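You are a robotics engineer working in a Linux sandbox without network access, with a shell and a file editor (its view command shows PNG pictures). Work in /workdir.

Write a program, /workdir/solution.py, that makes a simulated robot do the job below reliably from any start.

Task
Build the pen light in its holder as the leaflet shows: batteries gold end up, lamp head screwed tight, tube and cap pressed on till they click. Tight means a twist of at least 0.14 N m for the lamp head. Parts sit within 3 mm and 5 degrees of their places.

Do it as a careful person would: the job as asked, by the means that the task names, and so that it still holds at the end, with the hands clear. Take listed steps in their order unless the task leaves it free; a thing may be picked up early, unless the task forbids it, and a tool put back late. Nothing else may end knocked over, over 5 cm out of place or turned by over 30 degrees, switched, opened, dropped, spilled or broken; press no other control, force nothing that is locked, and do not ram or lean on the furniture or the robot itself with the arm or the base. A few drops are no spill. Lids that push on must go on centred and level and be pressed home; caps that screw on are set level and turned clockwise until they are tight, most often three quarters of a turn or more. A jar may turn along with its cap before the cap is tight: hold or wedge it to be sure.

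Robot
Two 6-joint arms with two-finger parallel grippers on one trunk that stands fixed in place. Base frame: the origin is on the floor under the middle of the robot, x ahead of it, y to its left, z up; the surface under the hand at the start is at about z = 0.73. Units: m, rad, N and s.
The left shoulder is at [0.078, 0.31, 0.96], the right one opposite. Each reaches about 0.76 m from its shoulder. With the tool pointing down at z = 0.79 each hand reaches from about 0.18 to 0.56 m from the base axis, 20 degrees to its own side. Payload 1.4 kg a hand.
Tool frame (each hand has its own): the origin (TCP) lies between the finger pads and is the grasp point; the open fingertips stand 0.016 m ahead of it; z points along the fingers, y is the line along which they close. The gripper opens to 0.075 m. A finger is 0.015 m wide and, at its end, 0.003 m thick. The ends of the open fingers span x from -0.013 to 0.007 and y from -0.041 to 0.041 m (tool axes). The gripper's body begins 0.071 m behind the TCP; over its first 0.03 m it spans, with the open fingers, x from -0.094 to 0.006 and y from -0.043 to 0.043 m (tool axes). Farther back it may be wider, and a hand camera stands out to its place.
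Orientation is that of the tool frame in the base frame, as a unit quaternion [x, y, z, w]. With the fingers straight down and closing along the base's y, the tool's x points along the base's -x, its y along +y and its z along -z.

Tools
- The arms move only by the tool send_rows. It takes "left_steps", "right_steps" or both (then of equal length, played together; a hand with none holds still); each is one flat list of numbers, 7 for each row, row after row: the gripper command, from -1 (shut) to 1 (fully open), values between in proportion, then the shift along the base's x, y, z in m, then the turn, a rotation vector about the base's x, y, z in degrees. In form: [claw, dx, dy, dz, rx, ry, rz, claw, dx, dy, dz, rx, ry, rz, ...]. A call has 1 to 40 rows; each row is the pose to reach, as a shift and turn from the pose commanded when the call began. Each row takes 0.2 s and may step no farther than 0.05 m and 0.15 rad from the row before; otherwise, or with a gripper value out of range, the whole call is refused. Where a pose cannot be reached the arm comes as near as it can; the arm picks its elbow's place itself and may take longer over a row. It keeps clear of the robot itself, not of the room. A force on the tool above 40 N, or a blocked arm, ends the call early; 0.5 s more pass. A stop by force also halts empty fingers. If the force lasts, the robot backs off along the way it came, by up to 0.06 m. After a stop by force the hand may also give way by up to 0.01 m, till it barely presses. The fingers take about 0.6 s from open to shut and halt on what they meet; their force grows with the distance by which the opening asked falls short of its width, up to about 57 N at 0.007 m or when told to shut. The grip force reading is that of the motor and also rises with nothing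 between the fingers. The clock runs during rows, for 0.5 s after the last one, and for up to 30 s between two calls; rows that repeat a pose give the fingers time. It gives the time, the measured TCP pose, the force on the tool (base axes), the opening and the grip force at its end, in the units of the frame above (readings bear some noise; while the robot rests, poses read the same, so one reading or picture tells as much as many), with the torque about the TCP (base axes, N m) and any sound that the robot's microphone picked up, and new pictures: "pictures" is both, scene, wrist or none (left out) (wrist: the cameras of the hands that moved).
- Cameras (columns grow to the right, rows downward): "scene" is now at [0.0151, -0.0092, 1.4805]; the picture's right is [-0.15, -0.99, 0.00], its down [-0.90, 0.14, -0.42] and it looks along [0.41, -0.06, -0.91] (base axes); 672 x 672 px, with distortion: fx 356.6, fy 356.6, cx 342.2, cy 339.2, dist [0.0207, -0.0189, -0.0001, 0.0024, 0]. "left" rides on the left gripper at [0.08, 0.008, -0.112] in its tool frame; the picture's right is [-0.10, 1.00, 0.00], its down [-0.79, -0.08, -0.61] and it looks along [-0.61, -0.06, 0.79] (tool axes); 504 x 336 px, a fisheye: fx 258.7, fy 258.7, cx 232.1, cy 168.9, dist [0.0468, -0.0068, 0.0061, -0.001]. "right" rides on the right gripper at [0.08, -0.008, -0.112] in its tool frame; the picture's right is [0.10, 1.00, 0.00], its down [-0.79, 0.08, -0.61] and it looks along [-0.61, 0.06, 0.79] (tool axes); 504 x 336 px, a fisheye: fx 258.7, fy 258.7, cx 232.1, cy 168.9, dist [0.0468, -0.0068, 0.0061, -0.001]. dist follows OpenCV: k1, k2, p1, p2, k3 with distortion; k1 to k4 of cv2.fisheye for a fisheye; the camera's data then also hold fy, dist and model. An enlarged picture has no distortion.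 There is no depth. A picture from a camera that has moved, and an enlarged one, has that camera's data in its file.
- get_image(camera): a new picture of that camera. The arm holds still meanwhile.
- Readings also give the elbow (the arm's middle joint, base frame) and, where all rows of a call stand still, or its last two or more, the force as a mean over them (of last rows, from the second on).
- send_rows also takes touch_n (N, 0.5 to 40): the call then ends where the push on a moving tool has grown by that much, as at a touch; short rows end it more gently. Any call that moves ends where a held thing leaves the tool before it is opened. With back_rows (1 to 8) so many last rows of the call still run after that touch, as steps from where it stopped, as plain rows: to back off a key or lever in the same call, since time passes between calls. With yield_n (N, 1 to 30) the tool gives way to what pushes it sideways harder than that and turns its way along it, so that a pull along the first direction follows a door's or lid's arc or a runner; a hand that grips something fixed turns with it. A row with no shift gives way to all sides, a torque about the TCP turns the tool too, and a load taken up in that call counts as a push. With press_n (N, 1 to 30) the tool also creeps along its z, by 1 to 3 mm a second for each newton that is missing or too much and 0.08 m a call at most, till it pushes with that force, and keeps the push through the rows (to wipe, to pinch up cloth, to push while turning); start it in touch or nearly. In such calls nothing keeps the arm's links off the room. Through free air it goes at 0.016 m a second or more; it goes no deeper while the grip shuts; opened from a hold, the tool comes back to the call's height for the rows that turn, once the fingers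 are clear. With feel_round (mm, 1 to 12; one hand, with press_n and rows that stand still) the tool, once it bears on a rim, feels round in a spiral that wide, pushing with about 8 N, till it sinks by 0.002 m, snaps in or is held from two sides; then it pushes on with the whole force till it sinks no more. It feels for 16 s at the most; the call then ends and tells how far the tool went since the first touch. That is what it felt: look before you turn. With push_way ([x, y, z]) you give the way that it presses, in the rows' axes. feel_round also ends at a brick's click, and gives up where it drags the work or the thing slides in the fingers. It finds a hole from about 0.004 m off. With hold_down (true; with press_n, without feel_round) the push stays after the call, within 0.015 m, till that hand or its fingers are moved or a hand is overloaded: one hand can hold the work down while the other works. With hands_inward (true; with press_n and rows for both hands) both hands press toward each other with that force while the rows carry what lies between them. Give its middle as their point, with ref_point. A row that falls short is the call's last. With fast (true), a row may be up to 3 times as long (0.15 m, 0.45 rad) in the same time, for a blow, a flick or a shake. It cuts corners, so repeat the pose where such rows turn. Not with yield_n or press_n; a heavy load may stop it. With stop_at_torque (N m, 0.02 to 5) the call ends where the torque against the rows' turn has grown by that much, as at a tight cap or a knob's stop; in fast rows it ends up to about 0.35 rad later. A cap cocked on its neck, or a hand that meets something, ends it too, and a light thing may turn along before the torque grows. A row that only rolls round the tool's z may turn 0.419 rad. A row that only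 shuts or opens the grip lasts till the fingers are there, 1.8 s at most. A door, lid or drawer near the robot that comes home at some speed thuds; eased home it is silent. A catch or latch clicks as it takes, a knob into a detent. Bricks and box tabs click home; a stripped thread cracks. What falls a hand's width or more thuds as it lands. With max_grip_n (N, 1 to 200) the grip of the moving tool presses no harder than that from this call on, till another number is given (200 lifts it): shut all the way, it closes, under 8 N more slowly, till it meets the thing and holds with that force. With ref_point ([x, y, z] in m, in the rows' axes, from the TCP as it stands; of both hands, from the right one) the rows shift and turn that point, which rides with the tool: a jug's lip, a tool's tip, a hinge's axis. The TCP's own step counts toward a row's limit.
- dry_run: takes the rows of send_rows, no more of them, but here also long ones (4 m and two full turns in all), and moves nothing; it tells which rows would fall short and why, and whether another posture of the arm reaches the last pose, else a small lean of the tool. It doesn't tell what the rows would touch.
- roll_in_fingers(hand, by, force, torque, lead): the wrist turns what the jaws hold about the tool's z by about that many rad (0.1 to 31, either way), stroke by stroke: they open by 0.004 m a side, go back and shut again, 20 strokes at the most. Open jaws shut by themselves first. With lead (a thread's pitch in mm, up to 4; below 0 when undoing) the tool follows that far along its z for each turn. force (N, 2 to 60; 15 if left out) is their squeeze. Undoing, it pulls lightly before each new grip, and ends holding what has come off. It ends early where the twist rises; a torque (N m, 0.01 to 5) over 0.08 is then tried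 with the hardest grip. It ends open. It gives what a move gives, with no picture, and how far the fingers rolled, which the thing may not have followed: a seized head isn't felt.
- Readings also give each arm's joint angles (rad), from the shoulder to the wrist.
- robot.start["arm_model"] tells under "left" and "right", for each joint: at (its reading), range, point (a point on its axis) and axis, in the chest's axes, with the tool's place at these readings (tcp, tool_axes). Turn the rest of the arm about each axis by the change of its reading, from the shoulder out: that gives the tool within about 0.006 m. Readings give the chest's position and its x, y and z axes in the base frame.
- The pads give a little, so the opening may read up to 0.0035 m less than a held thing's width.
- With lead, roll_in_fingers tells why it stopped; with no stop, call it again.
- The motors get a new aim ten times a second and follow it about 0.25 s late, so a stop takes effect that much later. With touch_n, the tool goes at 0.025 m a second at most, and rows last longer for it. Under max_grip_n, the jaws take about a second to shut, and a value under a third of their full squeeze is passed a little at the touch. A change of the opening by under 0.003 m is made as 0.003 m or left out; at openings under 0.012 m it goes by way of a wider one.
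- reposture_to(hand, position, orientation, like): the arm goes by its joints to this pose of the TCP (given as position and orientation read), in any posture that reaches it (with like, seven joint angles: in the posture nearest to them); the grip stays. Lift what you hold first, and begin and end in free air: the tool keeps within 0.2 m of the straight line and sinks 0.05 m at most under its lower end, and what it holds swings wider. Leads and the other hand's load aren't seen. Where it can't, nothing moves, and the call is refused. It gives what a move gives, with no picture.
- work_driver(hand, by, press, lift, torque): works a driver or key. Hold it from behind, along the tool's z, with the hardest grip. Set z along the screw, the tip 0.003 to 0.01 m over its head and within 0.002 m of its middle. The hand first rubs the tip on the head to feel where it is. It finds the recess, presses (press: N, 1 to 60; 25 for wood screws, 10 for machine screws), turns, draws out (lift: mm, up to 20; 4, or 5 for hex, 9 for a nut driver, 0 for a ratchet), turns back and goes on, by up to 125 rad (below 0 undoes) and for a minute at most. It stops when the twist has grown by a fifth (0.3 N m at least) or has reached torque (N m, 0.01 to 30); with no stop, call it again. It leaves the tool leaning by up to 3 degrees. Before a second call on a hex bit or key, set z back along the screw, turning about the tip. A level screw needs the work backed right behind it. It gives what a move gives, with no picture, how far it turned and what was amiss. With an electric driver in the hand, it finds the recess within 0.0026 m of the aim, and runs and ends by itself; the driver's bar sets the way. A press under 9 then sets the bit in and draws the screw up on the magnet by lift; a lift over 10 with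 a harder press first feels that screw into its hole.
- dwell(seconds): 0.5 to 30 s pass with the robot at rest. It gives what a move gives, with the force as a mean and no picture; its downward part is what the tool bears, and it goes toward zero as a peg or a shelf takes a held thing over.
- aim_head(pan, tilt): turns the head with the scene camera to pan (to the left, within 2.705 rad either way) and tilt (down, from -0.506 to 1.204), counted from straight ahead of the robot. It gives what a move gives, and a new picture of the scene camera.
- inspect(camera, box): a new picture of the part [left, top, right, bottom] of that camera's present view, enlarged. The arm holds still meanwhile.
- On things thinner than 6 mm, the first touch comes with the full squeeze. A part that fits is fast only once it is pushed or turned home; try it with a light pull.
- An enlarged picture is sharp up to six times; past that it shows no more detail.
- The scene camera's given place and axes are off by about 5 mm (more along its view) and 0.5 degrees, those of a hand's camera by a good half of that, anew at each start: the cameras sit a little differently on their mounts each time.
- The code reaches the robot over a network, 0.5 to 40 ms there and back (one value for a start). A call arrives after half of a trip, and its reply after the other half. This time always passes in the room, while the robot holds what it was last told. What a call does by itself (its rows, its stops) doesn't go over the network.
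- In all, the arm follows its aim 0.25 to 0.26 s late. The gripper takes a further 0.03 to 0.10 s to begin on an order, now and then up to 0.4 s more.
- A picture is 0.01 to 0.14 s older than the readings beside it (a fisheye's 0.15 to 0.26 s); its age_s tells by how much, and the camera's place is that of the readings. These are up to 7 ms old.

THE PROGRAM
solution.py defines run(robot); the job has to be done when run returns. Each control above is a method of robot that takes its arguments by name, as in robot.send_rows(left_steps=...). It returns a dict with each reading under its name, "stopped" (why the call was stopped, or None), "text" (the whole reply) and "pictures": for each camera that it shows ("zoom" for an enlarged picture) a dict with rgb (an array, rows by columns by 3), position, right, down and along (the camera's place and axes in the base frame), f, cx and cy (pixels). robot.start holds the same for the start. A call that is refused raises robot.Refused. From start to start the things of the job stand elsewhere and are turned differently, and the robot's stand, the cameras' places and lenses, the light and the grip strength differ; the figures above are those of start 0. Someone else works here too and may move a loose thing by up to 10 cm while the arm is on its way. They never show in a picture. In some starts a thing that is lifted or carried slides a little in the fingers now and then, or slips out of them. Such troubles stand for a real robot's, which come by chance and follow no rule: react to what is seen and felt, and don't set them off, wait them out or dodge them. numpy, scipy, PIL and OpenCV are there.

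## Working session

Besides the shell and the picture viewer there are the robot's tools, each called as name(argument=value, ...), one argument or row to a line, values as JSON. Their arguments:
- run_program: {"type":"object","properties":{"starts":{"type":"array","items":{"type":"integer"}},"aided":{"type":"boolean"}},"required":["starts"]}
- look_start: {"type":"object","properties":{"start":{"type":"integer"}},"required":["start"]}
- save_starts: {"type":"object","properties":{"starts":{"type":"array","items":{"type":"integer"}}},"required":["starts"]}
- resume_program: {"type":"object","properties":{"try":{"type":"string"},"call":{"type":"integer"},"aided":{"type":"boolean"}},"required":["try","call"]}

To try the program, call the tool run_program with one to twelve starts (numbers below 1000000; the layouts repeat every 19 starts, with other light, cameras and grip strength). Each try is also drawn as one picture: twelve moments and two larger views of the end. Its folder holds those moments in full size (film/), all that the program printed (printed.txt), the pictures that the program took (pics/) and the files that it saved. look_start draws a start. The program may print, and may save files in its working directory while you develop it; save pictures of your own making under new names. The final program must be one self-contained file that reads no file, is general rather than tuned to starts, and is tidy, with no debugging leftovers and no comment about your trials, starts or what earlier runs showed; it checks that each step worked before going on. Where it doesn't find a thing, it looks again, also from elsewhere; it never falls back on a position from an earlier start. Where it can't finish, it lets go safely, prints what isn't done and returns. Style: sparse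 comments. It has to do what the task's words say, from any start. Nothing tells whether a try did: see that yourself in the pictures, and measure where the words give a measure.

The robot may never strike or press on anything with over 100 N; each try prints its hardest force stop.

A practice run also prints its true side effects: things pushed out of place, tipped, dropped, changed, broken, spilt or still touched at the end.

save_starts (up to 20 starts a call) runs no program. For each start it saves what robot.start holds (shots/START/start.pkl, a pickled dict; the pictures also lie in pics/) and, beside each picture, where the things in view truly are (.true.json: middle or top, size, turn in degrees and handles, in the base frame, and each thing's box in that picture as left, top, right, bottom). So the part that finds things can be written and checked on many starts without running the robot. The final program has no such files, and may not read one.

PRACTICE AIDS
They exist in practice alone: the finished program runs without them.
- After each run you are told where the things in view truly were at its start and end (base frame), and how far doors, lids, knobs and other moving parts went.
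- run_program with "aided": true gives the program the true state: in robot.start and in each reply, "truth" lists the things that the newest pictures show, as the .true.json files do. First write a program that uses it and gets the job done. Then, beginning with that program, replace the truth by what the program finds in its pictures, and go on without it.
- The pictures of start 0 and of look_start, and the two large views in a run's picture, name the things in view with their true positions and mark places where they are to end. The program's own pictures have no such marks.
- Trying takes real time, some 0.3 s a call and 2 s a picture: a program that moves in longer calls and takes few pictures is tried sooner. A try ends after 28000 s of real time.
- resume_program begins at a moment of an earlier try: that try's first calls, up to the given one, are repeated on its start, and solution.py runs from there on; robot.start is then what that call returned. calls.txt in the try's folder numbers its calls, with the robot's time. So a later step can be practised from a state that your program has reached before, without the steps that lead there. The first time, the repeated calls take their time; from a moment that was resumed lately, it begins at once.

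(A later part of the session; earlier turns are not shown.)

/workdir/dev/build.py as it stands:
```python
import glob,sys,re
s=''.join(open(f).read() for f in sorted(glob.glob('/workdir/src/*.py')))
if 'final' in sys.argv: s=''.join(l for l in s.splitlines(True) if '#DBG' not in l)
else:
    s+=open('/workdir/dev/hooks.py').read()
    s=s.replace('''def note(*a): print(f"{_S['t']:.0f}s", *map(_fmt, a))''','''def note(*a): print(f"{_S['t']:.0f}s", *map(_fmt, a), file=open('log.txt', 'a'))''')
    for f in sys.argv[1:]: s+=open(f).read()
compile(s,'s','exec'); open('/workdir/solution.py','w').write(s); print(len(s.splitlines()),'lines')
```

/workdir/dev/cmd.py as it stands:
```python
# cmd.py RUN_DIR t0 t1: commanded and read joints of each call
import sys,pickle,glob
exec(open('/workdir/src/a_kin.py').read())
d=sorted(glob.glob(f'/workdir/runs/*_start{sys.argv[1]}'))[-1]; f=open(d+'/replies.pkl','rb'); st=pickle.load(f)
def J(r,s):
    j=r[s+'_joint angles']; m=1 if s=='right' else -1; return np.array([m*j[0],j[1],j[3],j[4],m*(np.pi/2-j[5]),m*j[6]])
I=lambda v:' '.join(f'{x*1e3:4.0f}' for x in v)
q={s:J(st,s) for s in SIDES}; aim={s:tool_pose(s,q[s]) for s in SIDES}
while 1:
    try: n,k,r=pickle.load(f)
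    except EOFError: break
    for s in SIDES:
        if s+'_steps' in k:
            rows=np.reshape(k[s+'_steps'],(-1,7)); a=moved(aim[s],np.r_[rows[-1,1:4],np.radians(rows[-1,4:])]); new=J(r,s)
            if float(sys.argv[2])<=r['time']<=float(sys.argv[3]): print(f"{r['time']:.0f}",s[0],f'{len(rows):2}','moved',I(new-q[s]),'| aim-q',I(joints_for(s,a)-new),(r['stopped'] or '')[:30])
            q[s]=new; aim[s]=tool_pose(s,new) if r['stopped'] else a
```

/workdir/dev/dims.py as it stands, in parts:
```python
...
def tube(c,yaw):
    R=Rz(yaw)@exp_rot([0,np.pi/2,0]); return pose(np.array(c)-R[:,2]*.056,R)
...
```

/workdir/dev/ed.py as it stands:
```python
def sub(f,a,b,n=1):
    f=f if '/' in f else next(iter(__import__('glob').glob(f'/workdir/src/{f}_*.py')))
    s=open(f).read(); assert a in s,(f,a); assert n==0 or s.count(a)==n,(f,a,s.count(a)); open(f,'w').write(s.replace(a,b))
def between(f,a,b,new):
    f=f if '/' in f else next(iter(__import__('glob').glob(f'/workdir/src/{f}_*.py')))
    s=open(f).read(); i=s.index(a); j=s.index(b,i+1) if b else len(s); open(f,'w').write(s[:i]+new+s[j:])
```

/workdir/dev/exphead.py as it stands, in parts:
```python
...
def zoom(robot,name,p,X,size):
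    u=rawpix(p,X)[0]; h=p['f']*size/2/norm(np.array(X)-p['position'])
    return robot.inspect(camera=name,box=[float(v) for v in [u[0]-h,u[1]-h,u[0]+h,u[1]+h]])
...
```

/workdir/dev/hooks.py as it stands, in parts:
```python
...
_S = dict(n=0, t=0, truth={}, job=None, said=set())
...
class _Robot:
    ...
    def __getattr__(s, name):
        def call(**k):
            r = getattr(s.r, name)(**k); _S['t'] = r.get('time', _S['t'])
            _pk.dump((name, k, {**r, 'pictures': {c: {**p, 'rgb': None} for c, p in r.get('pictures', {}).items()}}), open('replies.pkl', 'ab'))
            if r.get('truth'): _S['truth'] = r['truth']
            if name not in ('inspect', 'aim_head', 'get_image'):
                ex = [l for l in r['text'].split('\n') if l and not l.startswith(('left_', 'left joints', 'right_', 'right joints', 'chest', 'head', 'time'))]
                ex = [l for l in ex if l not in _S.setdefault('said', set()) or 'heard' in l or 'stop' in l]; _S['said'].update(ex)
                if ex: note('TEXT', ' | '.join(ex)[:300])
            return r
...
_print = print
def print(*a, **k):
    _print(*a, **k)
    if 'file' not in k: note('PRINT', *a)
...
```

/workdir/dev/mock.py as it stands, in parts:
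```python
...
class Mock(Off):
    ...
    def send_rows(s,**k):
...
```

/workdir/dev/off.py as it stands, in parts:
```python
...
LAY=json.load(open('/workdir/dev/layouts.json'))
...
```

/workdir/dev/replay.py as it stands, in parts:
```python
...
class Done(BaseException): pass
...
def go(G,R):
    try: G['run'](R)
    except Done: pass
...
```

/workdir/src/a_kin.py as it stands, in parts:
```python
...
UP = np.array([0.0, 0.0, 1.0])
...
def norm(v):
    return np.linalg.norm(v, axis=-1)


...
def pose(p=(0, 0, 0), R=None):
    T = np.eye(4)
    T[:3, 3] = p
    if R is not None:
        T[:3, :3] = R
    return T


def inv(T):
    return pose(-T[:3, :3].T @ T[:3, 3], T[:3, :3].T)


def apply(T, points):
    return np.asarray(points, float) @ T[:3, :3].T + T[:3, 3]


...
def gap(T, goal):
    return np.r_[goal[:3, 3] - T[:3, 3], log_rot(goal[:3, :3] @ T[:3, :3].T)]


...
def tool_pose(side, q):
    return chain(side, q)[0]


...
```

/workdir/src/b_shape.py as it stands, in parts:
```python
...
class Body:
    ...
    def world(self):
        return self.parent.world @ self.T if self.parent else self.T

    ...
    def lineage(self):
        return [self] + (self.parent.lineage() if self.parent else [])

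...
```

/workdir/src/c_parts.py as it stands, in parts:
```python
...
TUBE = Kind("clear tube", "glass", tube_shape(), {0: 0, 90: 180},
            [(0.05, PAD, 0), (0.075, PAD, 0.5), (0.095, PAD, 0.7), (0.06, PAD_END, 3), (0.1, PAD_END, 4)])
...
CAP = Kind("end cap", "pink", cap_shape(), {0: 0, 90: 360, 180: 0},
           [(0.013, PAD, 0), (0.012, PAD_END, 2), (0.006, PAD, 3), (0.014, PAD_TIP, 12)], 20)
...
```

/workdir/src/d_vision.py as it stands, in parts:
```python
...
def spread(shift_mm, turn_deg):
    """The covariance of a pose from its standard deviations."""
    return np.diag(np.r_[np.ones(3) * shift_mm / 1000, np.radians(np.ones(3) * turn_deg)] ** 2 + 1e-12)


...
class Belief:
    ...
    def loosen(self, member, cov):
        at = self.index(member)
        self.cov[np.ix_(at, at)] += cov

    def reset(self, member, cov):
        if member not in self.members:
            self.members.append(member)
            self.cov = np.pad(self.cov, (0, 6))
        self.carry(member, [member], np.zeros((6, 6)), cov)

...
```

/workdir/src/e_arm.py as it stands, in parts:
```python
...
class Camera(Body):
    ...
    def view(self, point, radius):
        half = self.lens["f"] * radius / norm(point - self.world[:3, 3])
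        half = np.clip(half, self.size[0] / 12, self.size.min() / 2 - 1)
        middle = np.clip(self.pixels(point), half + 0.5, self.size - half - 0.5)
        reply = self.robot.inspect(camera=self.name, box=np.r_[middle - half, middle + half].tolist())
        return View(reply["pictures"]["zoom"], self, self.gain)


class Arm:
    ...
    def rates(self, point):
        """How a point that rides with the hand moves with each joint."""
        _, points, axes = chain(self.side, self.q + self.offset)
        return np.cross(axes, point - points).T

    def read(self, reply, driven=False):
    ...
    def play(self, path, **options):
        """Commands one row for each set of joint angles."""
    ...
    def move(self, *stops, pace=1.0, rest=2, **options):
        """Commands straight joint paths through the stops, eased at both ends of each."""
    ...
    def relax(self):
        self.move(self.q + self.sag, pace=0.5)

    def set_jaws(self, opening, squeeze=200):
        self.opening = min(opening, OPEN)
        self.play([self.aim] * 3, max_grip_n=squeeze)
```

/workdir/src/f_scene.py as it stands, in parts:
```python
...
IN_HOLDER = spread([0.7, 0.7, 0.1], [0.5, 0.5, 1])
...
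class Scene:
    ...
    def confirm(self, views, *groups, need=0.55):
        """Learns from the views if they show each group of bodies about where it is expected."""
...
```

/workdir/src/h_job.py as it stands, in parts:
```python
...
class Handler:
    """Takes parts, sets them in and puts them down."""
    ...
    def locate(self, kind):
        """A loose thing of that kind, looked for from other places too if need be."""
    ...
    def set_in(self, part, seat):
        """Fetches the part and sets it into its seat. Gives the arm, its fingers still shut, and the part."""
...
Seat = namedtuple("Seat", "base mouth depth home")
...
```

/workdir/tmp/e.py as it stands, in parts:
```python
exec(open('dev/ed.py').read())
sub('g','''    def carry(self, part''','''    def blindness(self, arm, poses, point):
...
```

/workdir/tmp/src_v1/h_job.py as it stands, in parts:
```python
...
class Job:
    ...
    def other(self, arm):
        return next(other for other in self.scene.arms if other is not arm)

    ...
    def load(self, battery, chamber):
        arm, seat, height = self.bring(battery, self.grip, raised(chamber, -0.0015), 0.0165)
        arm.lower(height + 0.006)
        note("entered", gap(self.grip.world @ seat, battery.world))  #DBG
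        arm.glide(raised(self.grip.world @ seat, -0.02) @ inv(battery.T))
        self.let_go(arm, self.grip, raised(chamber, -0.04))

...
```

```bash
cd /workdir && dev/t 2 885 950 | cut -c1-900; python3 dev/cmd.py 2 890 945 | cut -c1-100; grep -h "snap" -B1 -A1 runs/02[589]*/log.txt | grep pressed | awk '{print $3, $6, $9}' | tr -d ']' | paste - - | paste -sd';'
```

```text
886s [0.3 -0.4] 13.0 0.40 | [-0.0 0.1] 13.0 0.50
890s v75 rl cap 0.96/55 0.80/235 1.00/52 0.72/264 [-0.3 0.4 -0.2] * | [-0.6 0.4] 13.3 0.60 | [0.0 0.2] 12.9 0.60
895s v76 rl cap 1.00/55 0.81/237 1.00/52 0.71/266 [0.2 0.0 0.0] * | [0.1 0.2] 12.9 0.60
899s v77 rl cap 1.00/55 0.75/142 1.00/52 0.73/138 [0.3 0.1 0.2] * | depth 6.5 [-0.4 -0.1 0.0] [0.8 0.3] | pressed 3 [0.4 0.3 6.8] [-1.8, -0.7, 3.1] | pressed 6 [0.5 0.4 5.9] [-1.9, -1.4, 7.0] | pressed 9 [0.5 0.3 4.8] [-1.8, -0.2, 10.7] | pressed 12 [-1.1 -0.7 2.4] [-2.1, -0.6, 15.1] | pressed 15 [-0.6 -0.3 1.7] [-1.3, -1.2, 18.6] | pressed 18 [-2.0 -1.5 -2.1] [-1.8, -1.8, 20.2] | pressed 21 [-2.8 -2.0 -8.5] [-0.4, 0.0, 22.4] | TEXT stops so far: 1 | stopped in row 5 (right hand): the arm was blocked; the coanded pose is now the | PRINT Looking again: the right arm: stopped in row 5 (right hand): the arm was blocked; the coanded pos
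927s v78 l tube 0.76/464 1.00/68 [-0.1 0.4 0.1] * 
927s v79 r tube 0.80/452 1.00/68 [0.8 0.4 -2.0] * 
927s v80 s tube 0.81/445 1.00/64 [-0.2 0.0 -0.0] | seated True [-0.3 -0.1 100.5] [-0.1 0.1]
936s v81 r cap 0.76/266 [0.0 -1.2 -0.3] * 
939s v82 r cap 0.99/68 [0.8 -0.7 0.8] | [1.4 2.0] -17.0 0.80 | [1.8 2.3] -14.5 0.60
890 r 18 moved    0    0    0    0   -3    0 | aim-q   -2    4   -5   -1    1   -0 
895 r 18 moved    0    0    0    2    3    0 | aim-q   -2    4   -5   -2    2   -0 
898 r  6 moved    0   25    0    0    0    0 | aim-q   -2   31   -5   -2    1   -0 
899 r  6 moved    0   12    0    0   -2    0 | aim-q   -2   29   -5   -2    3   -0 
901 r  3 moved    0    2    0    0    2    0 | aim-q   -2   27   -5   -2    1   -0 
903 r  5 moved    0   10    0    1    0   -1 | aim-q   -2   46   12   48    1    1 
904 r  5 moved    2    2    0   -1   -2    0 | aim-q   -4   67   29   99    2    1 
906 r  5 moved   -2    2    0    0    2    0 | aim-q   -2   88   46  150   -1    1 
907 r  5 moved    2    1    2    7    0   -2 | aim-q   -4  110   61  193   -1    3 
909 r  5 moved    0    4   -4    1   -2    0 | aim-q   -4  129   81  243    0    3 
910 r  5 moved    0    3    4    4    0   -2 | aim-q   -4  149   94  289   -0    5 
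912 r  5 moved    0   11    0    3   -1    0 | aim-q   -4  161  111  337    0    5 
914 r  5 moved    0  -19   -4  -10    3    5 | aim-q   -4  203  132  397   -3    1 stopped in row 5 
915 r  3 moved   -2    0   -2   -7    0    0 | aim-q   -2   19   -1    0    1   -0 
916 r  3 moved    0   -2    0    0    0    0 | aim-q   -2    4   -3   -2    1   -0 
918 r  3 moved    0    0    0    0    0    0 | aim-q   -2    4   -3   -2    1   -0 
920 r  9 moved    0    0 -110  141    0    0 | aim-q   -2  -12  -37   12    1   -0 
927 r 30 moved -1257 -688  754  840  718 -1726 | aim-q  -14   -6  -34   67   54  -19 
929 r  3 moved    0    0    0    0    1    0 | aim-q  -14   -6  -34   67   53  -19 
936 r 30 moved 1257  829 -1035 -578 -722 1719 | aim-q    1    4  -17   -5    4    8 
937 r  4 moved    0   -3   67  -52   10    6 | aim-q   -1  -53    9  -34   16   17 
939 r  6 moved    2  -19  113 -112  -14    1 | aim-q    0  -52    5  -25   -7   16 
941 r  8 moved   -4  -13    9  -10   16   -1 | aim-q   -5  -49  -16  -27   16    0 
9 44.2 10.6	12 42.1 15.2;9 9.5 10.7	12 7.6 14.3;12 39.5 14.3	15 35.9 16.7;12 -2.7 12.7	15 -5.3 16.9;9 43.6 9.2	12 40.8 13.1;12 4.1 14.5	15 2.3 17.6;12 42.5 13.3	15 41.2 16.9;15 38.7 17.3	18 35.4 18.9;15 54.2 17.6	18 49.4 19.9;9 43.6 9.9	12 41.3 16.3;9 40.3 10.7	12 37.6 13.9;15 38.4 17.6	18 32.2 18.3
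```

```bash
cd /workdir && cat > dev/rp.py <<'E'
import pickle,glob
def calls(n):
    d=sorted(glob.glob(f'/workdir/runs/*_start{n}'))[-1] if '_' not in str(n) else f'/workdir/runs/{n}'
    f=open(d+'/replies.pkl','rb'); pickle.load(f)
    try:
        while 1: yield pickle.load(f)
    except EOFError: pass
E
python3 - <<'E'
exec(open('/workdir/dev/rp.py').read())
for n,k,r in calls(2):
    t=r.get('time',0)
    if 'heard' in r['text']: print(t,n,[l for l in r['text'].split('\n') if 'heard' in l])
    if n=='send_rows' and (897<t<917): print(t,k.get('max_grip_n'),r['right_width'],r['right_grasp_force'],r['right_ft_force'][2],r['right_position'][2])
    if n=='send_rows' and (738<t<756): print(t,k.get('max_grip_n'),r['left_width'],r['left_grasp_force'],r['left_ft_force'][2],r['left_position'][2])
E
dev/m2 2:77 2:78 14:93 ; grep -n "seated" -B3 runs/028_start14/log.txt | tail -4
```

```text
739.1 None 0.0331 32.6 4.9 0.8832
740.6 None 0.0331 32.5 8.8 0.8816
742.1 None 0.0331 32.4 12.1 0.8796
743.7 None 0.0331 32.7 14.8 0.8779
745.2 None 0.0331 32.9 17.3 0.8768
746.8 send_rows ['heard: snap']
746.8 None 0.0331 32.6 18.9 0.8728
750.5 None 0.0331 32.3 2.1 0.8833
751.6 None 0.0331 32.7 0.5 0.8839
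753.0 200 0.0541 0.1 -0.2 0.8839
755.1 None 0.0541 0.1 -2.2 0.9116
897.6 None 0.0387 16.7 1.5 0.9606
899.4 None 0.0387 16.6 1.6 0.9542
901.1 40 0.0385 38.0 1.2 0.9529
902.6 None 0.0385 37.4 3.1 0.9481
904.2 None 0.0385 38.0 7.0 0.9472
905.7 None 0.0385 37.5 10.7 0.9455
907.2 None 0.0385 37.7 15.1 0.9439
908.8 None 0.0385 37.6 18.6 0.9428
910.3 None 0.0385 37.1 20.2 0.9392
911.9 None 0.0385 37.5 22.4 0.9334
913.9 None 0.0385 38.0 3.0 0.9464
915.1 None 0.0385 37.6 2.0 0.9481
916.2 None 0.0385 38.0 2.5 0.9486
271-1068s    v94 l tube 0.77/444 1.00/68 [-1.3 -0.8 0.9] * 
272-1068s    v95 r tube 0.82/409 1.00/68 [1.4 0.4 -0.8] * 
273-1068s    v96 s tube 0.90/394 1.00/68 [-0.0 0.6 0.1]  
274:1068s seated True [0.1 -0.2 100.6] [-0.2 0.1]
```

```bash
cd /workdir && cat > dev/state.py <<'E'
# state.py RUN KIND : replays a run up to the install of KIND and writes tmp/state_RUN_KIND.py
exec(open('/workdir/dev/replay.py').read())
import io,base64,zlib
G,R=load(sys.argv[1]); inst=G['install']; kinds=sys.argv[2:]
def hook(handler,kind,seat,fasten=None):
    if kind is G[kinds[0]]:
        names={id(v):k for k,v in G.items() if isinstance(v,(type,G['Kind'])) and k[0].isupper() and k not in('Rotation','ConvexHull')}
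        class P(pickle.Pickler):
            def persistent_id(s,o):
                if isinstance(o,G['_Robot']): return 'robot'
                if isinstance(o,np.ndarray) and o.dtype==np.uint8: return 'None'
                return names.get(id(o))
        b=io.BytesIO(); d=handler.scene.distances; handler.scene.distances=None; P(b).dump((handler.scene,seat.base)); handler.scene.distances=d
        open(f'/workdir/tmp/state_{sys.argv[1]}_{kinds[0]}.py','w').write(f'\n_STATES[{R.L[R.i-1][2]["time"]:.0f}]={base64.b64encode(zlib.compress(b.getvalue()))!r}\n')
        print(sys.argv[1],kinds.pop(0),'call',R.i,'time',R.L[R.i-1][2]['time'])
        if not kinds: raise Done()
    return inst(handler,kind,seat,fasten)
G['install']=hook; G['Scene'].confirm=G['_confirm']; go(G,R)
E
cat >> dev/hooks.py <<'E'
_STATES = {}
def _restore(robot):
    import io, base64, zlib
    class U(_pk.Unpickler):
        def persistent_load(s, k): return robot if k == 'robot' else eval(k)
    t = min(_STATES, key=lambda t: abs(t - robot.start['time']))
    scene, base = U(io.BytesIO(zlib.decompress(base64.b64decode(_STATES[t])))).load()
    return Handler(scene), base
E
sed -i "s/or 'heard' in l or 'stop' in l\]/or 'heard' in l or 'stopped' in l]/; s/'chest', 'head', 'time'))/'chest', 'head', 'time', 'stops so'))/" dev/hooks.py
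time python3 dev/state.py 029_start2 CAP; time python3 dev/state.py 029_start7 LINER; python3 dev/state.py 029_start5 LINER; ls -la tmp/state*
```

```text
Traceback (most recent call last):
  File "/workdir/runs/029_start2/solution.py", line 1655, in run
    try: _run(_Robot(robot))
         ~~~~^^^^^^^^^^^^^^^
  File "/workdir/runs/029_start2/solution.py", line 1580, in run
    step(tube, pose(TUBE.height * UP), 0.011, 0.012, press)
    ~~~~^^^^^^^^^^^^^^^^^^^^^^^^^^^^^^^^^^^^^^^^^^^^^^^^^^^
  File "/workdir/runs/029_start2/solution.py", line 1569, in step
    part = install(handler, to_do[0], Seat(base, mouth, depth, home), fasten)
  File "/workdir/dev/state.py", line 14, in hook
    open(f'/workdir/tmp/state_{sys.argv[1]}_{kinds[0]}.py','w').write(f'\n_STATES[{R.L[R.i-1][2]["time"]:.0f}]={base64.b64encode(zlib.compress(b.getvalue()))!r}\n')
                                                                                   ~~~~~~~~~~~~~^^^^^^^^
KeyError: 'time'

Looking again: the lamp head is not where it was.
Traceback (most recent call last):
  File "/workdir/runs/029_start7/solution.py", line 1655, in run
    try: _run(_Robot(robot))
         ~~~~^^^^^^^^^^^^^^^
  File "/workdir/runs/029_start7/solution.py", line 1579, in run
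    step(tube, pose(TUBE.height * UP), 0.07, 0.104)
    ~~~~^^^^^^^^^^^^^^^^^^^^^^^^^^^^^^^^^^^^^^^^^^^
  File "/workdir/runs/029_start7/solution.py", line 1569, in step
    part = install(handler, to_do[0], Seat(base, mouth, depth, home), fasten)
  File "/workdir/dev/state.py", line 14, in hook
    open(f'/workdir/tmp/state_{sys.argv[1]}_{kinds[0]}.py','w').write(f'\n_STATES[{R.L[R.i-1][2]["time"]:.0f}]={base64.b64encode(zlib.compress(b.getvalue()))!r}\n')
                                                                                   ~~~~~~~~~~~~~^^^^^^^^
KeyError: 'time'

Looking again: the clear tube is not where it was.
Traceback (most recent call last):
  File "/workdir/runs/029_start5/solution.py", line 1655, in run
    try: _run(_Robot(robot))
         ~~~~^^^^^^^^^^^^^^^
  File "/workdir/runs/029_start5/solution.py", line 1579, in run
    step(tube, pose(TUBE.height * UP), 0.07, 0.104)
    ~~~~^^^^^^^^^^^^^^^^^^^^^^^^^^^^^^^^^^^^^^^^^^^
  File "/workdir/runs/029_start5/solution.py", line 1569, in step
    part = install(handler, to_do[0], Seat(base, mouth, depth, home), fasten)
  File "/workdir/dev/state.py", line 14, in hook
    open(f'/workdir/tmp/state_{sys.argv[1]}_{kinds[0]}.py','w').write(f'\n_STATES[{R.L[R.i-1][2]["time"]:.0f}]={base64.b64encode(zlib.compress(b.getvalue()))!r}\n')
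                                                                                   ~~~~~~~~~~~~~^^^^^^^^
KeyError: 'time'

-rw-r--r-- 1 agent agent 0 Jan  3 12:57 tmp/state_029_start2_CAP.py
-rw-r--r-- 1 agent agent 0 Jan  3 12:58 tmp/state_029_start5_LINER.py
-rw-r--r-- 1 agent agent 0 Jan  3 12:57 tmp/state_029_start7_LINER.py
real	0m31.136s
user	0m45.819s
sys	0m0.264s

real	0m25.882s
user	0m35.514s
sys	0m0.276s
```

```bash
cd /workdir && python3 - <<'E'
exec(open('dev/ed.py').read())
f='/workdir/dev/state.py'
sub(f,'        b=io.BytesIO()','        i=max(j for j in range(R.i) if R.L[j][0]!="inspect")+1\n        b=io.BytesIO()')
sub(f,'R.L[R.i-1]','R.L[i-1]',0); sub(f,"'call',R.i","'call',i")
E
python3 dev/state.py 029_start2 CAP; python3 dev/state.py 029_start7 LINER; python3 dev/state.py 029_start5 LINER; python3 dev/state.py 029_start0 LINER
cat > dev/exp11.py <<'E'

def run(robot):
    robot=_Robot(robot); H,tube=_restore(robot); S=H.scene; I=lambda v:' '.join(f'{x*1e3:5.1f}' for x in v)
    seat=Seat(tube, pose(TUBE.height * UP), 0.011, 0.012)
    arm,part=H.set_in(H.locate(CAP),seat); other=[a for a in S.arms if a is not arm][0]
    def look(tag):
        S.belief.reset(part,spread([.5,.5,2],[2,2,0])); S.belief.loosen(tube.lineage()[-2],IN_HOLDER)
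        v=other.camera.view(part.middle,0.04); S.confirm([v],[part],[tube])
        _print(tag,'cap',I(part.T[:3,3]),np.round(part.T[:2,2]*57.3,1),'F',arm.reply[arm.side+'_ft_force'],arm.snapped,_S['n'])
    look('in')
    arm.set_jaws(0, 40)
    end = part.world[:3, 3]
    way = max(part.T[2, 3] - seat.mouth[2, 3] + seat.home, 0)
    start = arm.q + arm.sag
    start[1] += arm.friction[1] - way / arm.rates(end)[2, 1]
    lean = 1.12 * arm.lean(arm.q, apply(inv(arm.hand.T), end), 1)
    for force in (3,9,12,15,18,21,3):
        arm.move(start + force * lean, pace=0.5); look(force)
    arm.relax(); look('relaxed')
    for f in (15,22,28):
        r=robot.send_rows(**{arm.side+'_steps':[-1,0,0,0,0,0,0]*25},press_n=f,push_way=[0,0,-1],hold_down=True); arm.read(r); arm.snapped='snap' in r['text']; look(f'p{f}')
        _print([l for l in r['text'].split('\n') if not l.startswith(('left_','right_','chest','head','time','right joints'))])
E
python3 dev/build.py tmp/state_029_start2_CAP.py dev/exp11.py
```

```text
029_start2 CAP call 358 time 839.3
Looking again: the lamp head is not where it was.
029_start7 LINER call 312 time 698.8
Looking again: the clear tube is not where it was.
029_start5 LINER call 348 time 836.6
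029_start0 LINER call 341 time 786.7
1689 lines
```

resume_program(
  try="029_start2",
  call=358,
)

```text
start 2: the program ran to its end; ended at 936 s after 54 calls; force stops 0; side effects: pen cap is still touched; picture: runs/030_start2/film.png
truly, at the start (base frame, m): slim battery middle [0.459, 0.2, 0.757], turned -81.0 degrees; slim battery middle [0.466, 0.16, 0.757], turned -81.0 degrees; slim battery middle [0.472, 0.121, 0.757], turned -81.0 degrees; pink liner middle [0.642, -0.197, 0.78], turned 102.0 degrees; lamp head middle [0.639, 0.11, 0.748], turned 146.0 degrees; clear tube middle [0.551, 0.131, 0.747], turned 11.0 degrees; end cap middle [0.363, 0.077, 0.739], turned 20.0 degrees; battery block middle [0.466, 0.16, 0.739], turned -81.0 degrees; blue liner middle [0.49, -0.23, 0.79], turned -90.0 degrees; pen light grip middle [0.535, 0.0, 0.777], turned -90.0 degrees; small parcel middle [0.575, -0.48, 0.76], turned 7.0 degrees; peg block middle [0.535, -0.23, 0.744], turned -90.0 degrees; small parcel middle [0.555, 0.47, 0.76], turned -6.0 degrees
truly, at the end (base frame, m): slim battery middle [0.547, 0.001, 0.804], turned -116.0 degrees; slim battery middle [0.534, 0.01, 0.804], turned -101.0 degrees; slim battery middle [0.534, -0.003, 0.805], turned -109.0 degrees; pink liner middle [0.545, 0.009, 0.891], turned 150.0 degrees; lamp head middle [0.54, 0.005, 0.829], turned 136.0 degrees; clear tube middle [0.545, 0.009, 0.889], turned -178.0 degrees; end cap middle [0.55, 0.012, 0.943], turned -9.0 degrees; pen light grip middle [0.537, 0.002, 0.779], turned -90.0 degrees; battery block middle [0.464, 0.157, 0.739], turned -82.0 degrees; leaflet middle [0.81, 0.068, 0.863], turned -97.0 degrees; blue liner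 middle [0.49, -0.23, 0.79], turned -90.0 degrees; peg block middle [0.535, -0.23, 0.744], turned -90.0 degrees; small parcel middle [0.555, 0.47, 0.76], turned -6.0 degrees
in cap  -0.6  -0.3 106.4 [0.5 0.9] F [-2.9, -1.5, -0.7] False 8
3 cap  -0.6  -0.3 101.6 [0.9 1.3] F [-2.9, -1.9, 3.4] False 9
9 cap  -0.6  -0.3 101.4 [0.4 0.8] F [0.3, -0.2, 9.7] False 10
12 cap  -0.6  -0.3 101.3 [0.1 0.5] F [-1.1, -0.8, 13.5] False 11
15 cap  -0.5  -0.3 101.2 [0.  0.5] F [-2.7, -1.2, 16.7] False 12
18 cap  -0.5  -0.3 101.2 [0.1 0.4] F [-3.0, -1.2, 20.5] False 13
21 cap  -0.5  -0.3 101.1 [-0.1  0.4] F [-1.4, -1.1, 21.6] False 14
3 cap  -0.3  -0.2 101.4 [-0.   0.3] F [-1.5, -1.3, 6.2] False 15
relaxed cap  -0.2  -0.1 101.5 [-0.1  0.3] F [-2.4, -1.2, 0.4] False 16
p15 cap   0.4   0.3 101.5 [0.3 0.7] F [-8.0, -5.0, 14.7] False 17
[]
p22 cap   0.6   0.4 101.6 [0.3 0.8] F [-16.8, -11.3, 22.0] False 18
[]
p28 cap   0.6   0.4 101.6 [0.3 0.8] F [-18.6, -11.3, 24.9] False 19
[]
```

```bash
cd /workdir && dev/t 2 880 950 | tail -13| cut -c1-100; python3 dev/cmd.py 2 895 925 | cut -c1-100; W=380 dev/m2 2:9 2:12 2:14 2:16
```

```text
902s v7 rl cap 1.00/51 0.74/145 1.00/51 0.69/184 [0.2 0.1 -0.2] * | depth 5.7 [-0.5 0.1 0.0] [0.7 0.
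902s v8 l cap 1.00/51 0.67/175 [0.1 -0.1 0.0] * 
905s v9 l cap 1.00/47 0.71/162 [-0.2 0.3 -1.3] * 
907s v10 l cap 0.98/45 0.77/132 [0.5 0.4 -0.1] * 
909s v11 l cap 0.98/41 0.73/133 [0.2 0.2 -0.0] * 
910s v12 l cap 0.97/40 0.75/133 [0.2 0.1 -0.0] * 
912s v13 l cap 0.94/35 0.69/174 [0.2 -0.0 -0.0] * 
913s v14 l cap 0.91/34 0.69/167 [0.1 -0.1 -0.0] * 
917s v15 l cap 1.00/48 0.70/177 [0.1 -0.1 0.1] * 
919s v16 l cap 1.00/49 0.69/177 [0.0 -0.2 0.0] * 
925s v17 l cap 0.94/36 0.79/174 [4.0 3.4 0.9] * 
930s v18 l cap 1.00/28 0.73/131 [1.2 1.6 -0.1] * 
936s v19 l cap 0.00/20 0.72/96 [-0.2 0.3 0.1] * REJECTED
895 r 18 moved   -2    0    0   -9    4    0 | aim-q   -8   22  -39   37    9   -7 
899 r 18 moved    2    0    0    6    0    0 | aim-q  -10   22  -39   33   10   -7 
902 r  6 moved    0   31    0    1    0    0 | aim-q  -10   41  -40   33    9   -7 
904 r  3 moved    0    0    0    0    0    0 | aim-q  -10   41  -40   33    9   -7 
905 r  5 moved    1   12    0    2   -2   -1 | aim-q  -11   69  -24   81    9   -6 
907 r  6 moved    0    4    4   -5    0   -2 | aim-q  -11  113    5  185    6   -5 
909 r  4 moved    0    2    1    2   -2    0 | aim-q  -11  135   20  232    6   -6 
910 r  4 moved    0    3   -3    3    0   -2 | aim-q  -12  156   40  279    5   -4 
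912 r  4 moved    0    4    2    5   -2   -2 | aim-q  -12  175   55  323    5   -2 
913 r  4 moved    0   10    0    4    0    0 | aim-q  -12  189   72  368    3   -3 
917 r 14 moved   -1  -16  -11  -18    6    6 | aim-q  -10   62  -17   90    7   -6 
919 r  5 moved    1   -1    0   -3    0    1 | aim-q  -11   24  -40   37    9   -8 
925 r 25 moved    0  -18  110 -201    1    0 | aim-q  -11   42 -150  238    8   -8 
```

View /workdir/tmp/a.png

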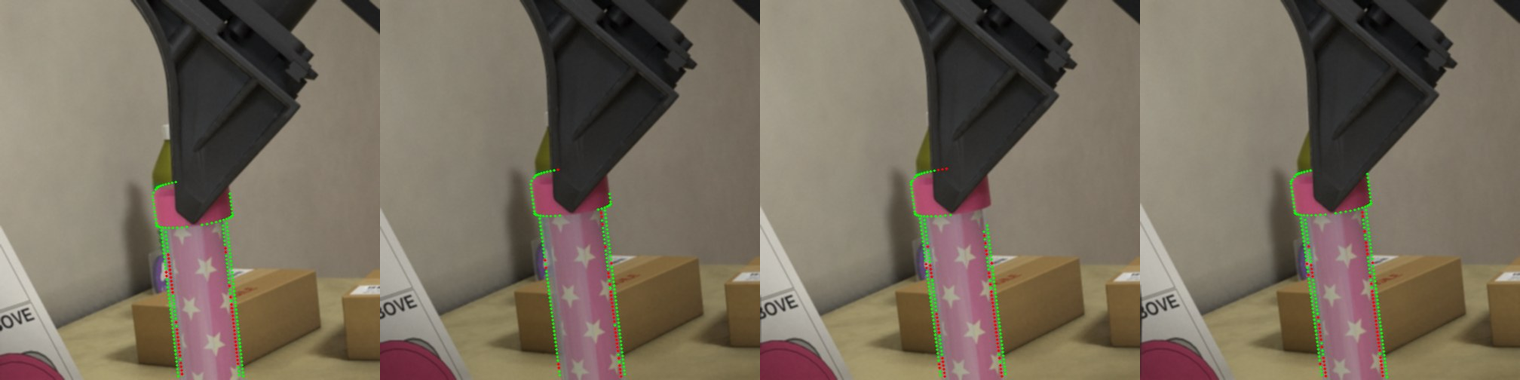

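```bash
cd /workdir && python3 - <<'E'
exec(open('dev/ed.py').read())
between('/workdir/dev/exp11.py','    for force in (3,9',None,'''    def go(fs):
        nonlocal start
        try: arm.play([start+f*lean for f in fs])
        except Setback as e:
            _print(str(e)[15:70]); start=arm.q+arm.sag
        g=gap(tool_pose(arm.side,start),tool_pose(arm.side,start+max(fs)*lean))
        look(f'{fs} {norm(g[:3]):.3f} {norm(g[3:]):.2f}')
    go([3,6,9,12,15,18]+[21]*12)
    go([18,22,26,22,18,18]); go([22,26,30,26,22,18,18]); go([22,26,30,32,32,30,26,22,18,18]); go([22]+[24]*12)
    go([3,6,9,12,15,18,21,24,27,30,30,30,30,30,30,30])
''')
E
python3 dev/build.py tmp/state_029_start2_CAP.py dev/exp11.py
```

```text
1693 lines
```

resume_program(
  try="029_start2",
  call=358,
)

```text
start 2: the program ran to its end; ended at 911 s after 41 calls; force stops 0; side effects: pen cap is still touched; picture: runs/031_start2/film.png
truly, at the start (base frame, m): slim battery middle [0.459, 0.2, 0.757], turned -81.0 degrees; slim battery middle [0.466, 0.16, 0.757], turned -81.0 degrees; slim battery middle [0.472, 0.121, 0.757], turned -81.0 degrees; pink liner middle [0.642, -0.197, 0.78], turned 102.0 degrees; lamp head middle [0.639, 0.11, 0.748], turned 146.0 degrees; clear tube middle [0.551, 0.131, 0.747], turned 11.0 degrees; end cap middle [0.363, 0.077, 0.739], turned 20.0 degrees; battery block middle [0.466, 0.16, 0.739], turned -81.0 degrees; blue liner middle [0.49, -0.23, 0.79], turned -90.0 degrees; pen light grip middle [0.535, 0.0, 0.777], turned -90.0 degrees; small parcel middle [0.575, -0.48, 0.76], turned 7.0 degrees; peg block middle [0.535, -0.23, 0.744], turned -90.0 degrees; small parcel middle [0.555, 0.47, 0.76], turned -6.0 degrees
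truly, at the end (base frame, m): pink liner middle [0.535, 0.001, 0.89], turned 155.0 degrees; lamp head middle [0.536, 0.001, 0.827], turned 136.0 degrees; clear tube middle [0.536, 0.001, 0.888], turned -177.0 degrees; end cap middle [0.536, 0.001, 0.942], turned 1.0 degrees; pen light grip middle [0.535, 0.0, 0.777], turned -90.0 degrees; battery block middle [0.464, 0.157, 0.739], turned -82.0 degrees; blue liner middle [0.49, -0.23, 0.79], turned -90.0 degrees; leaflet middle [0.81, 0.068, 0.863], turned -97.0 degrees; peg block middle [0.535, -0.23, 0.744], turned -90.0 degrees; small parcel middle [0.555, 0.47, 0.76], turned -6.0 degrees
in cap  -0.1  -0.6 105.7 [0.5 1.2] F [-1.1, -0.9, 0.5] False 7
[3, 6, 9, 12, 15, 18, 21, 21, 21, 21, 21, 21, 21, 21, 21, 21, 21, 21] 0.188 0.63 cap  -0.2  -0.6 101.2 [0.4 1.1] F [-0.8, -0.7, 21.9] False 8
[18, 22, 26, 22, 18, 18] 0.227 0.78 cap  -0.1  -0.6 101.1 [0.2 0.8] F [-3.6, -0.9, 21.1] False 9
[22, 26, 30, 26, 22, 18, 18] 0.256 0.90 cap  -0.1  -0.5 101.1 [-0.1  0.5] F [-1.4, -0.4, 19.0] False 10
[22, 26, 30, 32, 32, 30, 26, 22, 18, 18] 0.270 0.95 cap  -0.0  -0.5 101.1 [-0.   0.5] F [-2.3, -1.7, 19.8] False 11
[22, 24, 24, 24, 24, 24, 24, 24, 24, 24, 24, 24, 24] 0.212 0.72 cap   0.0  -0.5 101.0 [-0.1  0.4] F [-1.8, -1.6, 24.8] False 12
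sed: row 1 steps farther than a row can; nothing moved
[3, 6, 9, 12, 15, 18, 21, 24, 27, 30, 30, 30, 30, 30, 30, 30] 0.254 0.90 cap   0.0  -0.5 101.0 [-0.1  0.3] F [-1.8, -1.6, 24.8] False 13
```

```bash
cd /workdir && python3 dev/state.py 028_start14 CAP; grep -h "depth" runs/028_start14/log.txt runs/025_start1/log.txt | awk 'NR==14||0'; for r in 025_start1 025_start3 028_start14 029_start2; do grep -E "depth|seated" runs/$r/log.txt | tail -3 | cut -d' ' -f2- | paste -sd'|'; done; cp dev/exp11.py dev/exp12.py; python3 - <<'E'
exec(open('dev/ed.py').read())
between('/workdir/dev/exp12.py','    go([3,6,9',None,'''    for f in (3,6,9,12,15,18): go([f]*3)
    go([15,12,9,6,3,3])
''')
E
python3 dev/build.py tmp/state_028_start14_CAP.py dev/exp12.py
```

```text
028_start14 CAP call 420 time 973.5
63s depth 10.2mm [0.2 -0.4 0.0] [2.3 -0.3]
seated True [-0.8 0.7 6.7] [-0.1 0.0]|depth 9.8mm [-0.2 0.1 0.0] [1.1 0.5]|seated True [-0.3 0.0 100.6] [-0.0 0.0]
seated True [0.5 -0.9 8.2] [-0.1 -0.1]|depth 3.6mm [-0.4 -0.4 0.0] [0.0 -0.6]|seated True [0.0 -0.3 100.8] [-0.3 -0.0]
seated True [-0.6 -0.0 7.8] [0.1 -0.1]|depth 8.4mm [-0.6 -0.5 0.0] [-0.1 -1.0]|seated True [0.1 -0.2 100.6] [-0.2 0.1]
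seated True [-0.3 -0.1 100.6] [-0.2 0.1]|seated True [-0.3 -0.1 100.6] [-0.1 0.1]|seated True [-0.3 -0.1 100.6] [-0.1 0.1]
1692 lines
```

resume_program(
  try="028_start14",
  call=420,
)

```text
start 14: the program ran to its end; ended at 1056 s after 49 calls; force stops 0; side effects: pen cap is still touched; picture: runs/032_start14/film.png
truly, at the start (base frame, m): slim battery middle [0.489, 0.155, 0.757], turned -100.0 degrees; slim battery middle [0.482, 0.115, 0.757], turned -100.0 degrees; slim battery middle [0.475, 0.076, 0.757], turned -100.0 degrees; pink liner middle [0.624, -0.179, 0.78], turned -58.0 degrees; lamp head middle [0.741, -0.051, 0.748], turned 103.0 degrees; clear tube middle [0.359, -0.234, 0.747], turned 91.0 degrees; end cap middle [0.525, -0.177, 0.739], turned -89.0 degrees; battery block middle [0.482, 0.115, 0.739], turned -100.0 degrees; blue liner middle [0.49, -0.28, 0.79], turned -90.0 degrees; small parcel middle [0.575, -0.53, 0.76], turned 7.0 degrees; pen light grip middle [0.535, -0.05, 0.777], turned -90.0 degrees; peg block middle [0.535, -0.28, 0.744], turned -90.0 degrees
truly, at the end (base frame, m): slim battery middle [0.531, -0.057, 0.803], turned -117.0 degrees; slim battery middle [0.531, -0.044, 0.803], turned -151.0 degrees; slim battery middle [0.543, -0.05, 0.803], turned -86.0 degrees; pink liner middle [0.535, -0.051, 0.89], turned -45.0 degrees; lamp head middle [0.536, -0.051, 0.827], turned 69.0 degrees; clear tube middle [0.536, -0.051, 0.889], turned 130.0 degrees; end cap middle [0.536, -0.052, 0.942], turned -82.0 degrees; pen light grip middle [0.535, -0.05, 0.778], turned -90.0 degrees; battery block middle [0.48, 0.113, 0.739], turned -99.0 degrees; blue liner middle [0.49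, -0.28, 0.79], turned -90.0 degrees; peg block middle [0.535, -0.28, 0.744], turned -90.0 degrees; leaflet middle [0.903, 0.039, 0.863], turned -89.0 degrees; small parcel middle [0.575, -0.53, 0.76], turned 7.0 degrees
in cap  -0.6  -0.0 104.5 [-1.5 -0.3] F [-0.8, 1.2, -0.2] False 8
[3, 3, 3] 0.032 0.10 cap  -0.5  -0.1 102.1 [-1.4 -0.6] F [-0.8, 0.2, 3.5] False 9
[6, 6, 6] 0.064 0.19 cap  -0.3  -0.2 102.0 [-1.3 -0.9] F [-0.3, 0.2, 7.4] False 10
[9, 9, 9] 0.095 0.29 cap  -0.3  -0.2 101.8 [-1.3 -0.9] F [0.0, 1.0, 10.6] False 11
[12, 12, 12] 0.125 0.39 cap  -0.3  -0.1 101.5 [-1.5 -0.9] F [-2.2, 1.0, 14.4] False 12
[15, 15, 15] 0.154 0.48 cap  -0.3  -0.1 100.9 [-1.3 -0.9] F [-1.9, 1.8, 16.8] True 13
[18, 18, 18] 0.182 0.58 cap  -0.3  -0.1 100.8 [-1.4 -0.8] F [-2.2, 1.7, 19.7] True 14
[15, 12, 9, 6, 3, 3] 0.154 0.48 cap  -0.2  -0.1 101.1 [-1.2 -1.1] F [-2.9, 1.2, 6.4] True 15
```

```bash
cd /workdir && cat > dev/an15.py <<'E'
exec(open('/workdir/dev/replay.py').read())
for run,yaw in [('029_start2',11),('028_start14',91),('025_start1',None),('029_start0',142),('029_start7',-66)]:
    G,R=load(run); t=G['Handler'].take
    if yaw is None: yaw=[x for x in (LAY['1'] if isinstance(LAY,dict) else LAY[1]) if x['name']=='clear tube'][0]['yaw']
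    def take(self,part,plan):
        if part.kind is G['TUBE']:
            z=plan.start[:3,2]; print(run,round((np.degrees(np.arctan2(z[1],z[0]))-yaw)%360)); raise Done()
        return t(self,part,plan)
    G['Handler'].take=take; G['Scene'].confirm=G['_confirm']; go(G,R)
E
python3 dev/an15.py 2>&1 | tail -7; python3 - <<'E'
import json,glob
j=json.load(open(glob.glob('/workdir/shots/2/pics/*scene.true.json')[0])); j=j if isinstance(j,list) else j['things']
print([x for x in j if x['name'] in('clear tube',)])
E
```

```text
029_start2 270
028_start14 90
025_start1 271
029_start0 90
Looking again: the lamp head is not where it was.
029_start7 91
[{'name': 'clear tube', 'centre': [0.551, 0.131, 0.747], 'size': [0.034, 0.034, 0.112], 'yaw': 11.0, 'tilt': 90, 'foot_top_z': [0.73, 0.764], 'box': [250, 342, 292, 363]}]
```

```bash
cd /workdir && python3 - <<'E'
exec(open('dev/ed.py').read())
between('/workdir/dev/exp12.py','    for f in (3,6,9',None,'''    def tr():
        robot.get_image(camera='scene'); t=_S['truth']; t=t['things'] if isinstance(t,dict) else t
        _print([(x['name'][-4:],x['tilt'],x['foot_top_z']) for x in t if x['name'] in('clear tube','end cap','pink liner')])
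    def pull():
        arm.move(start-[0,.075,0,0,0,0],pace=.3); look('pull'); tr(); arm.move(start,pace=.3)
    go([3]*3); tr(); pull()
    go([3,6,9,12,15,18,21,24,27,30,30,30,30,30]); tr(); go([27,24,21,18,15,12,9,6,3,3]); pull()
''')
sub('/workdir/dev/exp12.py',"f'{fs} {norm(g[:3]):.3f} {norm(g[3:]):.2f}'","fs[-1]")
E
python3 dev/build.py tmp/state_029_start2_CAP.py dev/exp12.py
```

```text
1697 lines
```

resume_program(
  try="029_start2",
  call=358,
  aided=true,
)

```text
start 2: the program ran to its end; ended at 908 s after 44 calls; force stops 0; side effects: pen cap is still touched; picture: runs/033_start2/film.png
truly, at the start (base frame, m): slim battery middle [0.459, 0.2, 0.757], turned -81.0 degrees; slim battery middle [0.466, 0.16, 0.757], turned -81.0 degrees; slim battery middle [0.472, 0.121, 0.757], turned -81.0 degrees; pink liner middle [0.642, -0.197, 0.78], turned 102.0 degrees; lamp head middle [0.639, 0.11, 0.748], turned 146.0 degrees; clear tube middle [0.551, 0.131, 0.747], turned 11.0 degrees; end cap middle [0.363, 0.077, 0.739], turned 20.0 degrees; battery block middle [0.466, 0.16, 0.739], turned -81.0 degrees; blue liner middle [0.49, -0.23, 0.79], turned -90.0 degrees; pen light grip middle [0.535, 0.0, 0.777], turned -90.0 degrees; small parcel middle [0.575, -0.48, 0.76], turned 7.0 degrees; peg block middle [0.535, -0.23, 0.744], turned -90.0 degrees; small parcel middle [0.555, 0.47, 0.76], turned -6.0 degrees
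truly, at the end (base frame, m): pink liner middle [0.533, 0.0, 0.89], turned 154.0 degrees; lamp head middle [0.535, 0.0, 0.827], turned 136.0 degrees; clear tube middle [0.535, 0.0, 0.889], turned -178.0 degrees; end cap middle [0.534, -0.001, 0.942], turned 0.0 degrees; pen light grip middle [0.535, 0.0, 0.778], turned -91.0 degrees; battery block middle [0.464, 0.157, 0.739], turned -82.0 degrees; blue liner middle [0.49, -0.23, 0.79], turned -90.0 degrees; peg block middle [0.535, -0.23, 0.744], turned -90.0 degrees; leaflet middle [0.81, 0.068, 0.863], turned -97.0 degrees; small parcel middle [0.555, 0.47, 0.76], turned -6.0 degrees
in cap  -0.0  -0.4 107.4 [0.3 0.9] F [0.2, -0.7, 1.6] False 7
3 cap  -0.2  -0.5 101.8 [0.3 1.1] F [-2.8, -0.7, 4.0] False 8
[('iner', 0, [0.84, 0.94]), ('tube', 180, [0.832, 0.945]), (' cap', 1, [0.932, 0.952])]
pull cap   0.3  -0.2 107.8 [-0.3  0.7] F [1.2, 0.6, -0.7] False 9
[('iner', 0, [0.84, 0.94]), ('tube', 180, [0.833, 0.945]), (' cap', 0, [0.941, 0.96])]
stopped in row 14 (right hand): the arm was blocked; th
30 cap   0.2  -0.2 101.6 [-0.1  0.9] F [-0.1, -0.2, 1.9] False 10
[('iner', 0, [0.84, 0.94]), ('tube', 180, [0.833, 0.945]), (' cap', 0, [0.933, 0.952])]
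sed: row 1 steps farther than a row can; nothing moved
3 cap   0.2  -0.3 101.7 [-0.2  0.7] F [-0.1, -0.2, 1.9] False 11
pull cap  -0.3  -0.6 102.6 [-0.7 -0.2] F [2.9, 2.0, -0.3] False 12
[('iner', 0, [0.84, 0.94]), ('tube', 180, [0.833, 0.945]), (' cap', 1, [0.941, 0.961])]
```

```bash
cd /workdir && cat > dev/exp13.py <<'E'

def run(robot):
    t=robot.get_image(camera='scene')['truth']; t=t['things'] if isinstance(t,dict) else t
    _print([(x['name'][-4:],x['tilt'],x['foot_top_z']) for x in t if x['name'] in('clear tube','end cap','pink liner')])
E
python3 dev/build.py dev/exp13.py; tail -n1 runs/025_start1/calls.txt; for r in 029_start2 029_start7 025_start1 028_start14; do grep -B3 "seated True .* 2[0-9]\.[0-9]\]" runs/$r/log.txt | head -1; done; ls runs/025_start1/pics | tail -3
```

```text
1669 lines
430 978.0 s inspect
768s    v58 l head 0.90/249 0.69/304 [1.3 0.8 -2.4] * 
699s    v58 l head 0.91/247 0.80/304 [0.7 0.4 -1.5] * 
800s    v80 l head 0.91/247 0.85/330 [-0.9 1.3 0.7] * 
904s    v73 l head 0.90/248 0.74/302 [-0.5 -0.2 -0.7] * 
482_zoom.png
483_zoom.json
483_zoom.png
```

resume_program(
  try="025_start1",
  call=427,
  aided=true,
)

```text
start 1: the program ran to its end; ended at 977 s after 1 calls; force stops 0; side effects: none; picture: runs/034_start1/film.png
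truly, at the start (base frame, m): slim battery middle [0.383, 0.116, 0.757], turned -73.0 degrees; slim battery middle [0.394, 0.077, 0.757], turned -73.0 degrees; slim battery middle [0.406, 0.039, 0.757], turned -73.0 degrees; pink liner middle [0.563, -0.323, 0.78], turned 175.0 degrees; lamp head middle [0.523, 0.13, 0.748], turned -32.0 degrees; clear tube middle [0.548, -0.12, 0.747], turned -70.0 degrees; end cap middle [0.399, -0.115, 0.739], turned -66.0 degrees; battery block middle [0.394, 0.077, 0.739], turned -73.0 degrees; blue liner middle [0.49, -0.23, 0.79], turned -90.0 degrees; small parcel middle [0.575, -0.48, 0.76], turned 7.0 degrees; pen light grip middle [0.535, 0.0, 0.777], turned -90.0 degrees; peg block middle [0.535, -0.23, 0.744], turned -90.0 degrees
truly, at the end (base frame, m): slim battery middle [0.543, 0.0, 0.803], turned -81.0 degrees; slim battery middle [0.53, 0.007, 0.803], turned -63.0 degrees; slim battery middle [0.531, -0.008, 0.803], turned -101.0 degrees; pink liner middle [0.534, 0.001, 0.89], turned -156.0 degrees; lamp head middle [0.535, 0.0, 0.827], turned -47.0 degrees; clear tube middle [0.535, 0.0, 0.889], turned 145.0 degrees; end cap middle [0.535, 0.0, 0.942], turned -44.0 degrees; blue liner middle [0.49, -0.23, 0.79], turned -90.0 degrees; small parcel middle [0.555, 0.47, 0.76], turned -6.0 degrees; small parcel middle [0.575, -0.48, 0.76], turned 7.0 degrees; peg block middle [0.535, -0.23, 0.744], turned -90.0 degrees; battery block middle [0.392, 0.075, 0.739], turned -74.0 degrees
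[('iner', 0, [0.84, 0.94]), ('tube', 0, [0.833, 0.945]), (' cap', 0, [0.933, 0.952])]
```

```bash
cd /workdir && cat > dev/z.py <<'E'
# zoom pictures of a run by time
exec(open('/workdir/dev/rp.py').read())
import os
from PIL import Image
def zooms(run,t0,t1=None):
    z=sorted(glob.glob(f'/workdir/runs/{run}/pics/*zoom.png'),key=lambda f:int(os.path.basename(f).split('_')[0])); k=0; t=0; o=[]
    for n,a,r in calls(run):
        t=r.get('time',t)
        if n=='inspect':
            if t0-1<=t<=(t1 or t0)+1: o.append((a['camera'],z[k]))
            k+=1
    return o
def show(fs,H=480,per=3):
    ims=[(Image.open(f).rotate(0 if c=='scene' else 180)).resize((H,H),Image.LANCZOS) for c,f in fs]
    o=Image.new('RGB',(H*min(per,len(ims)),H*((len(ims)-1)//per+1)))
    for i,m in enumerate(ims): o.paste(m,(H*(i%per),H*(i//per)))
    o.save('/workdir/tmp/a.png')
E
python3 - <<'E'
exec(open('/workdir/dev/z.py').read())
fs=zooms('029_start2',768)[:2]+zooms('029_start7',699)[:2]
ims=[Image.open(f) for c,f in fs]; print(ims[0].size)
ims=[m.crop((170,30,334,330)).resize((369,675),Image.LANCZOS) for m in ims]
o=Image.new('RGB',(369*4,675))
for i,m in enumerate(ims): o.paste(m,(369*i,0))
o.save('/workdir/tmp/a.png')
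E
```

```text
(504, 504)
```

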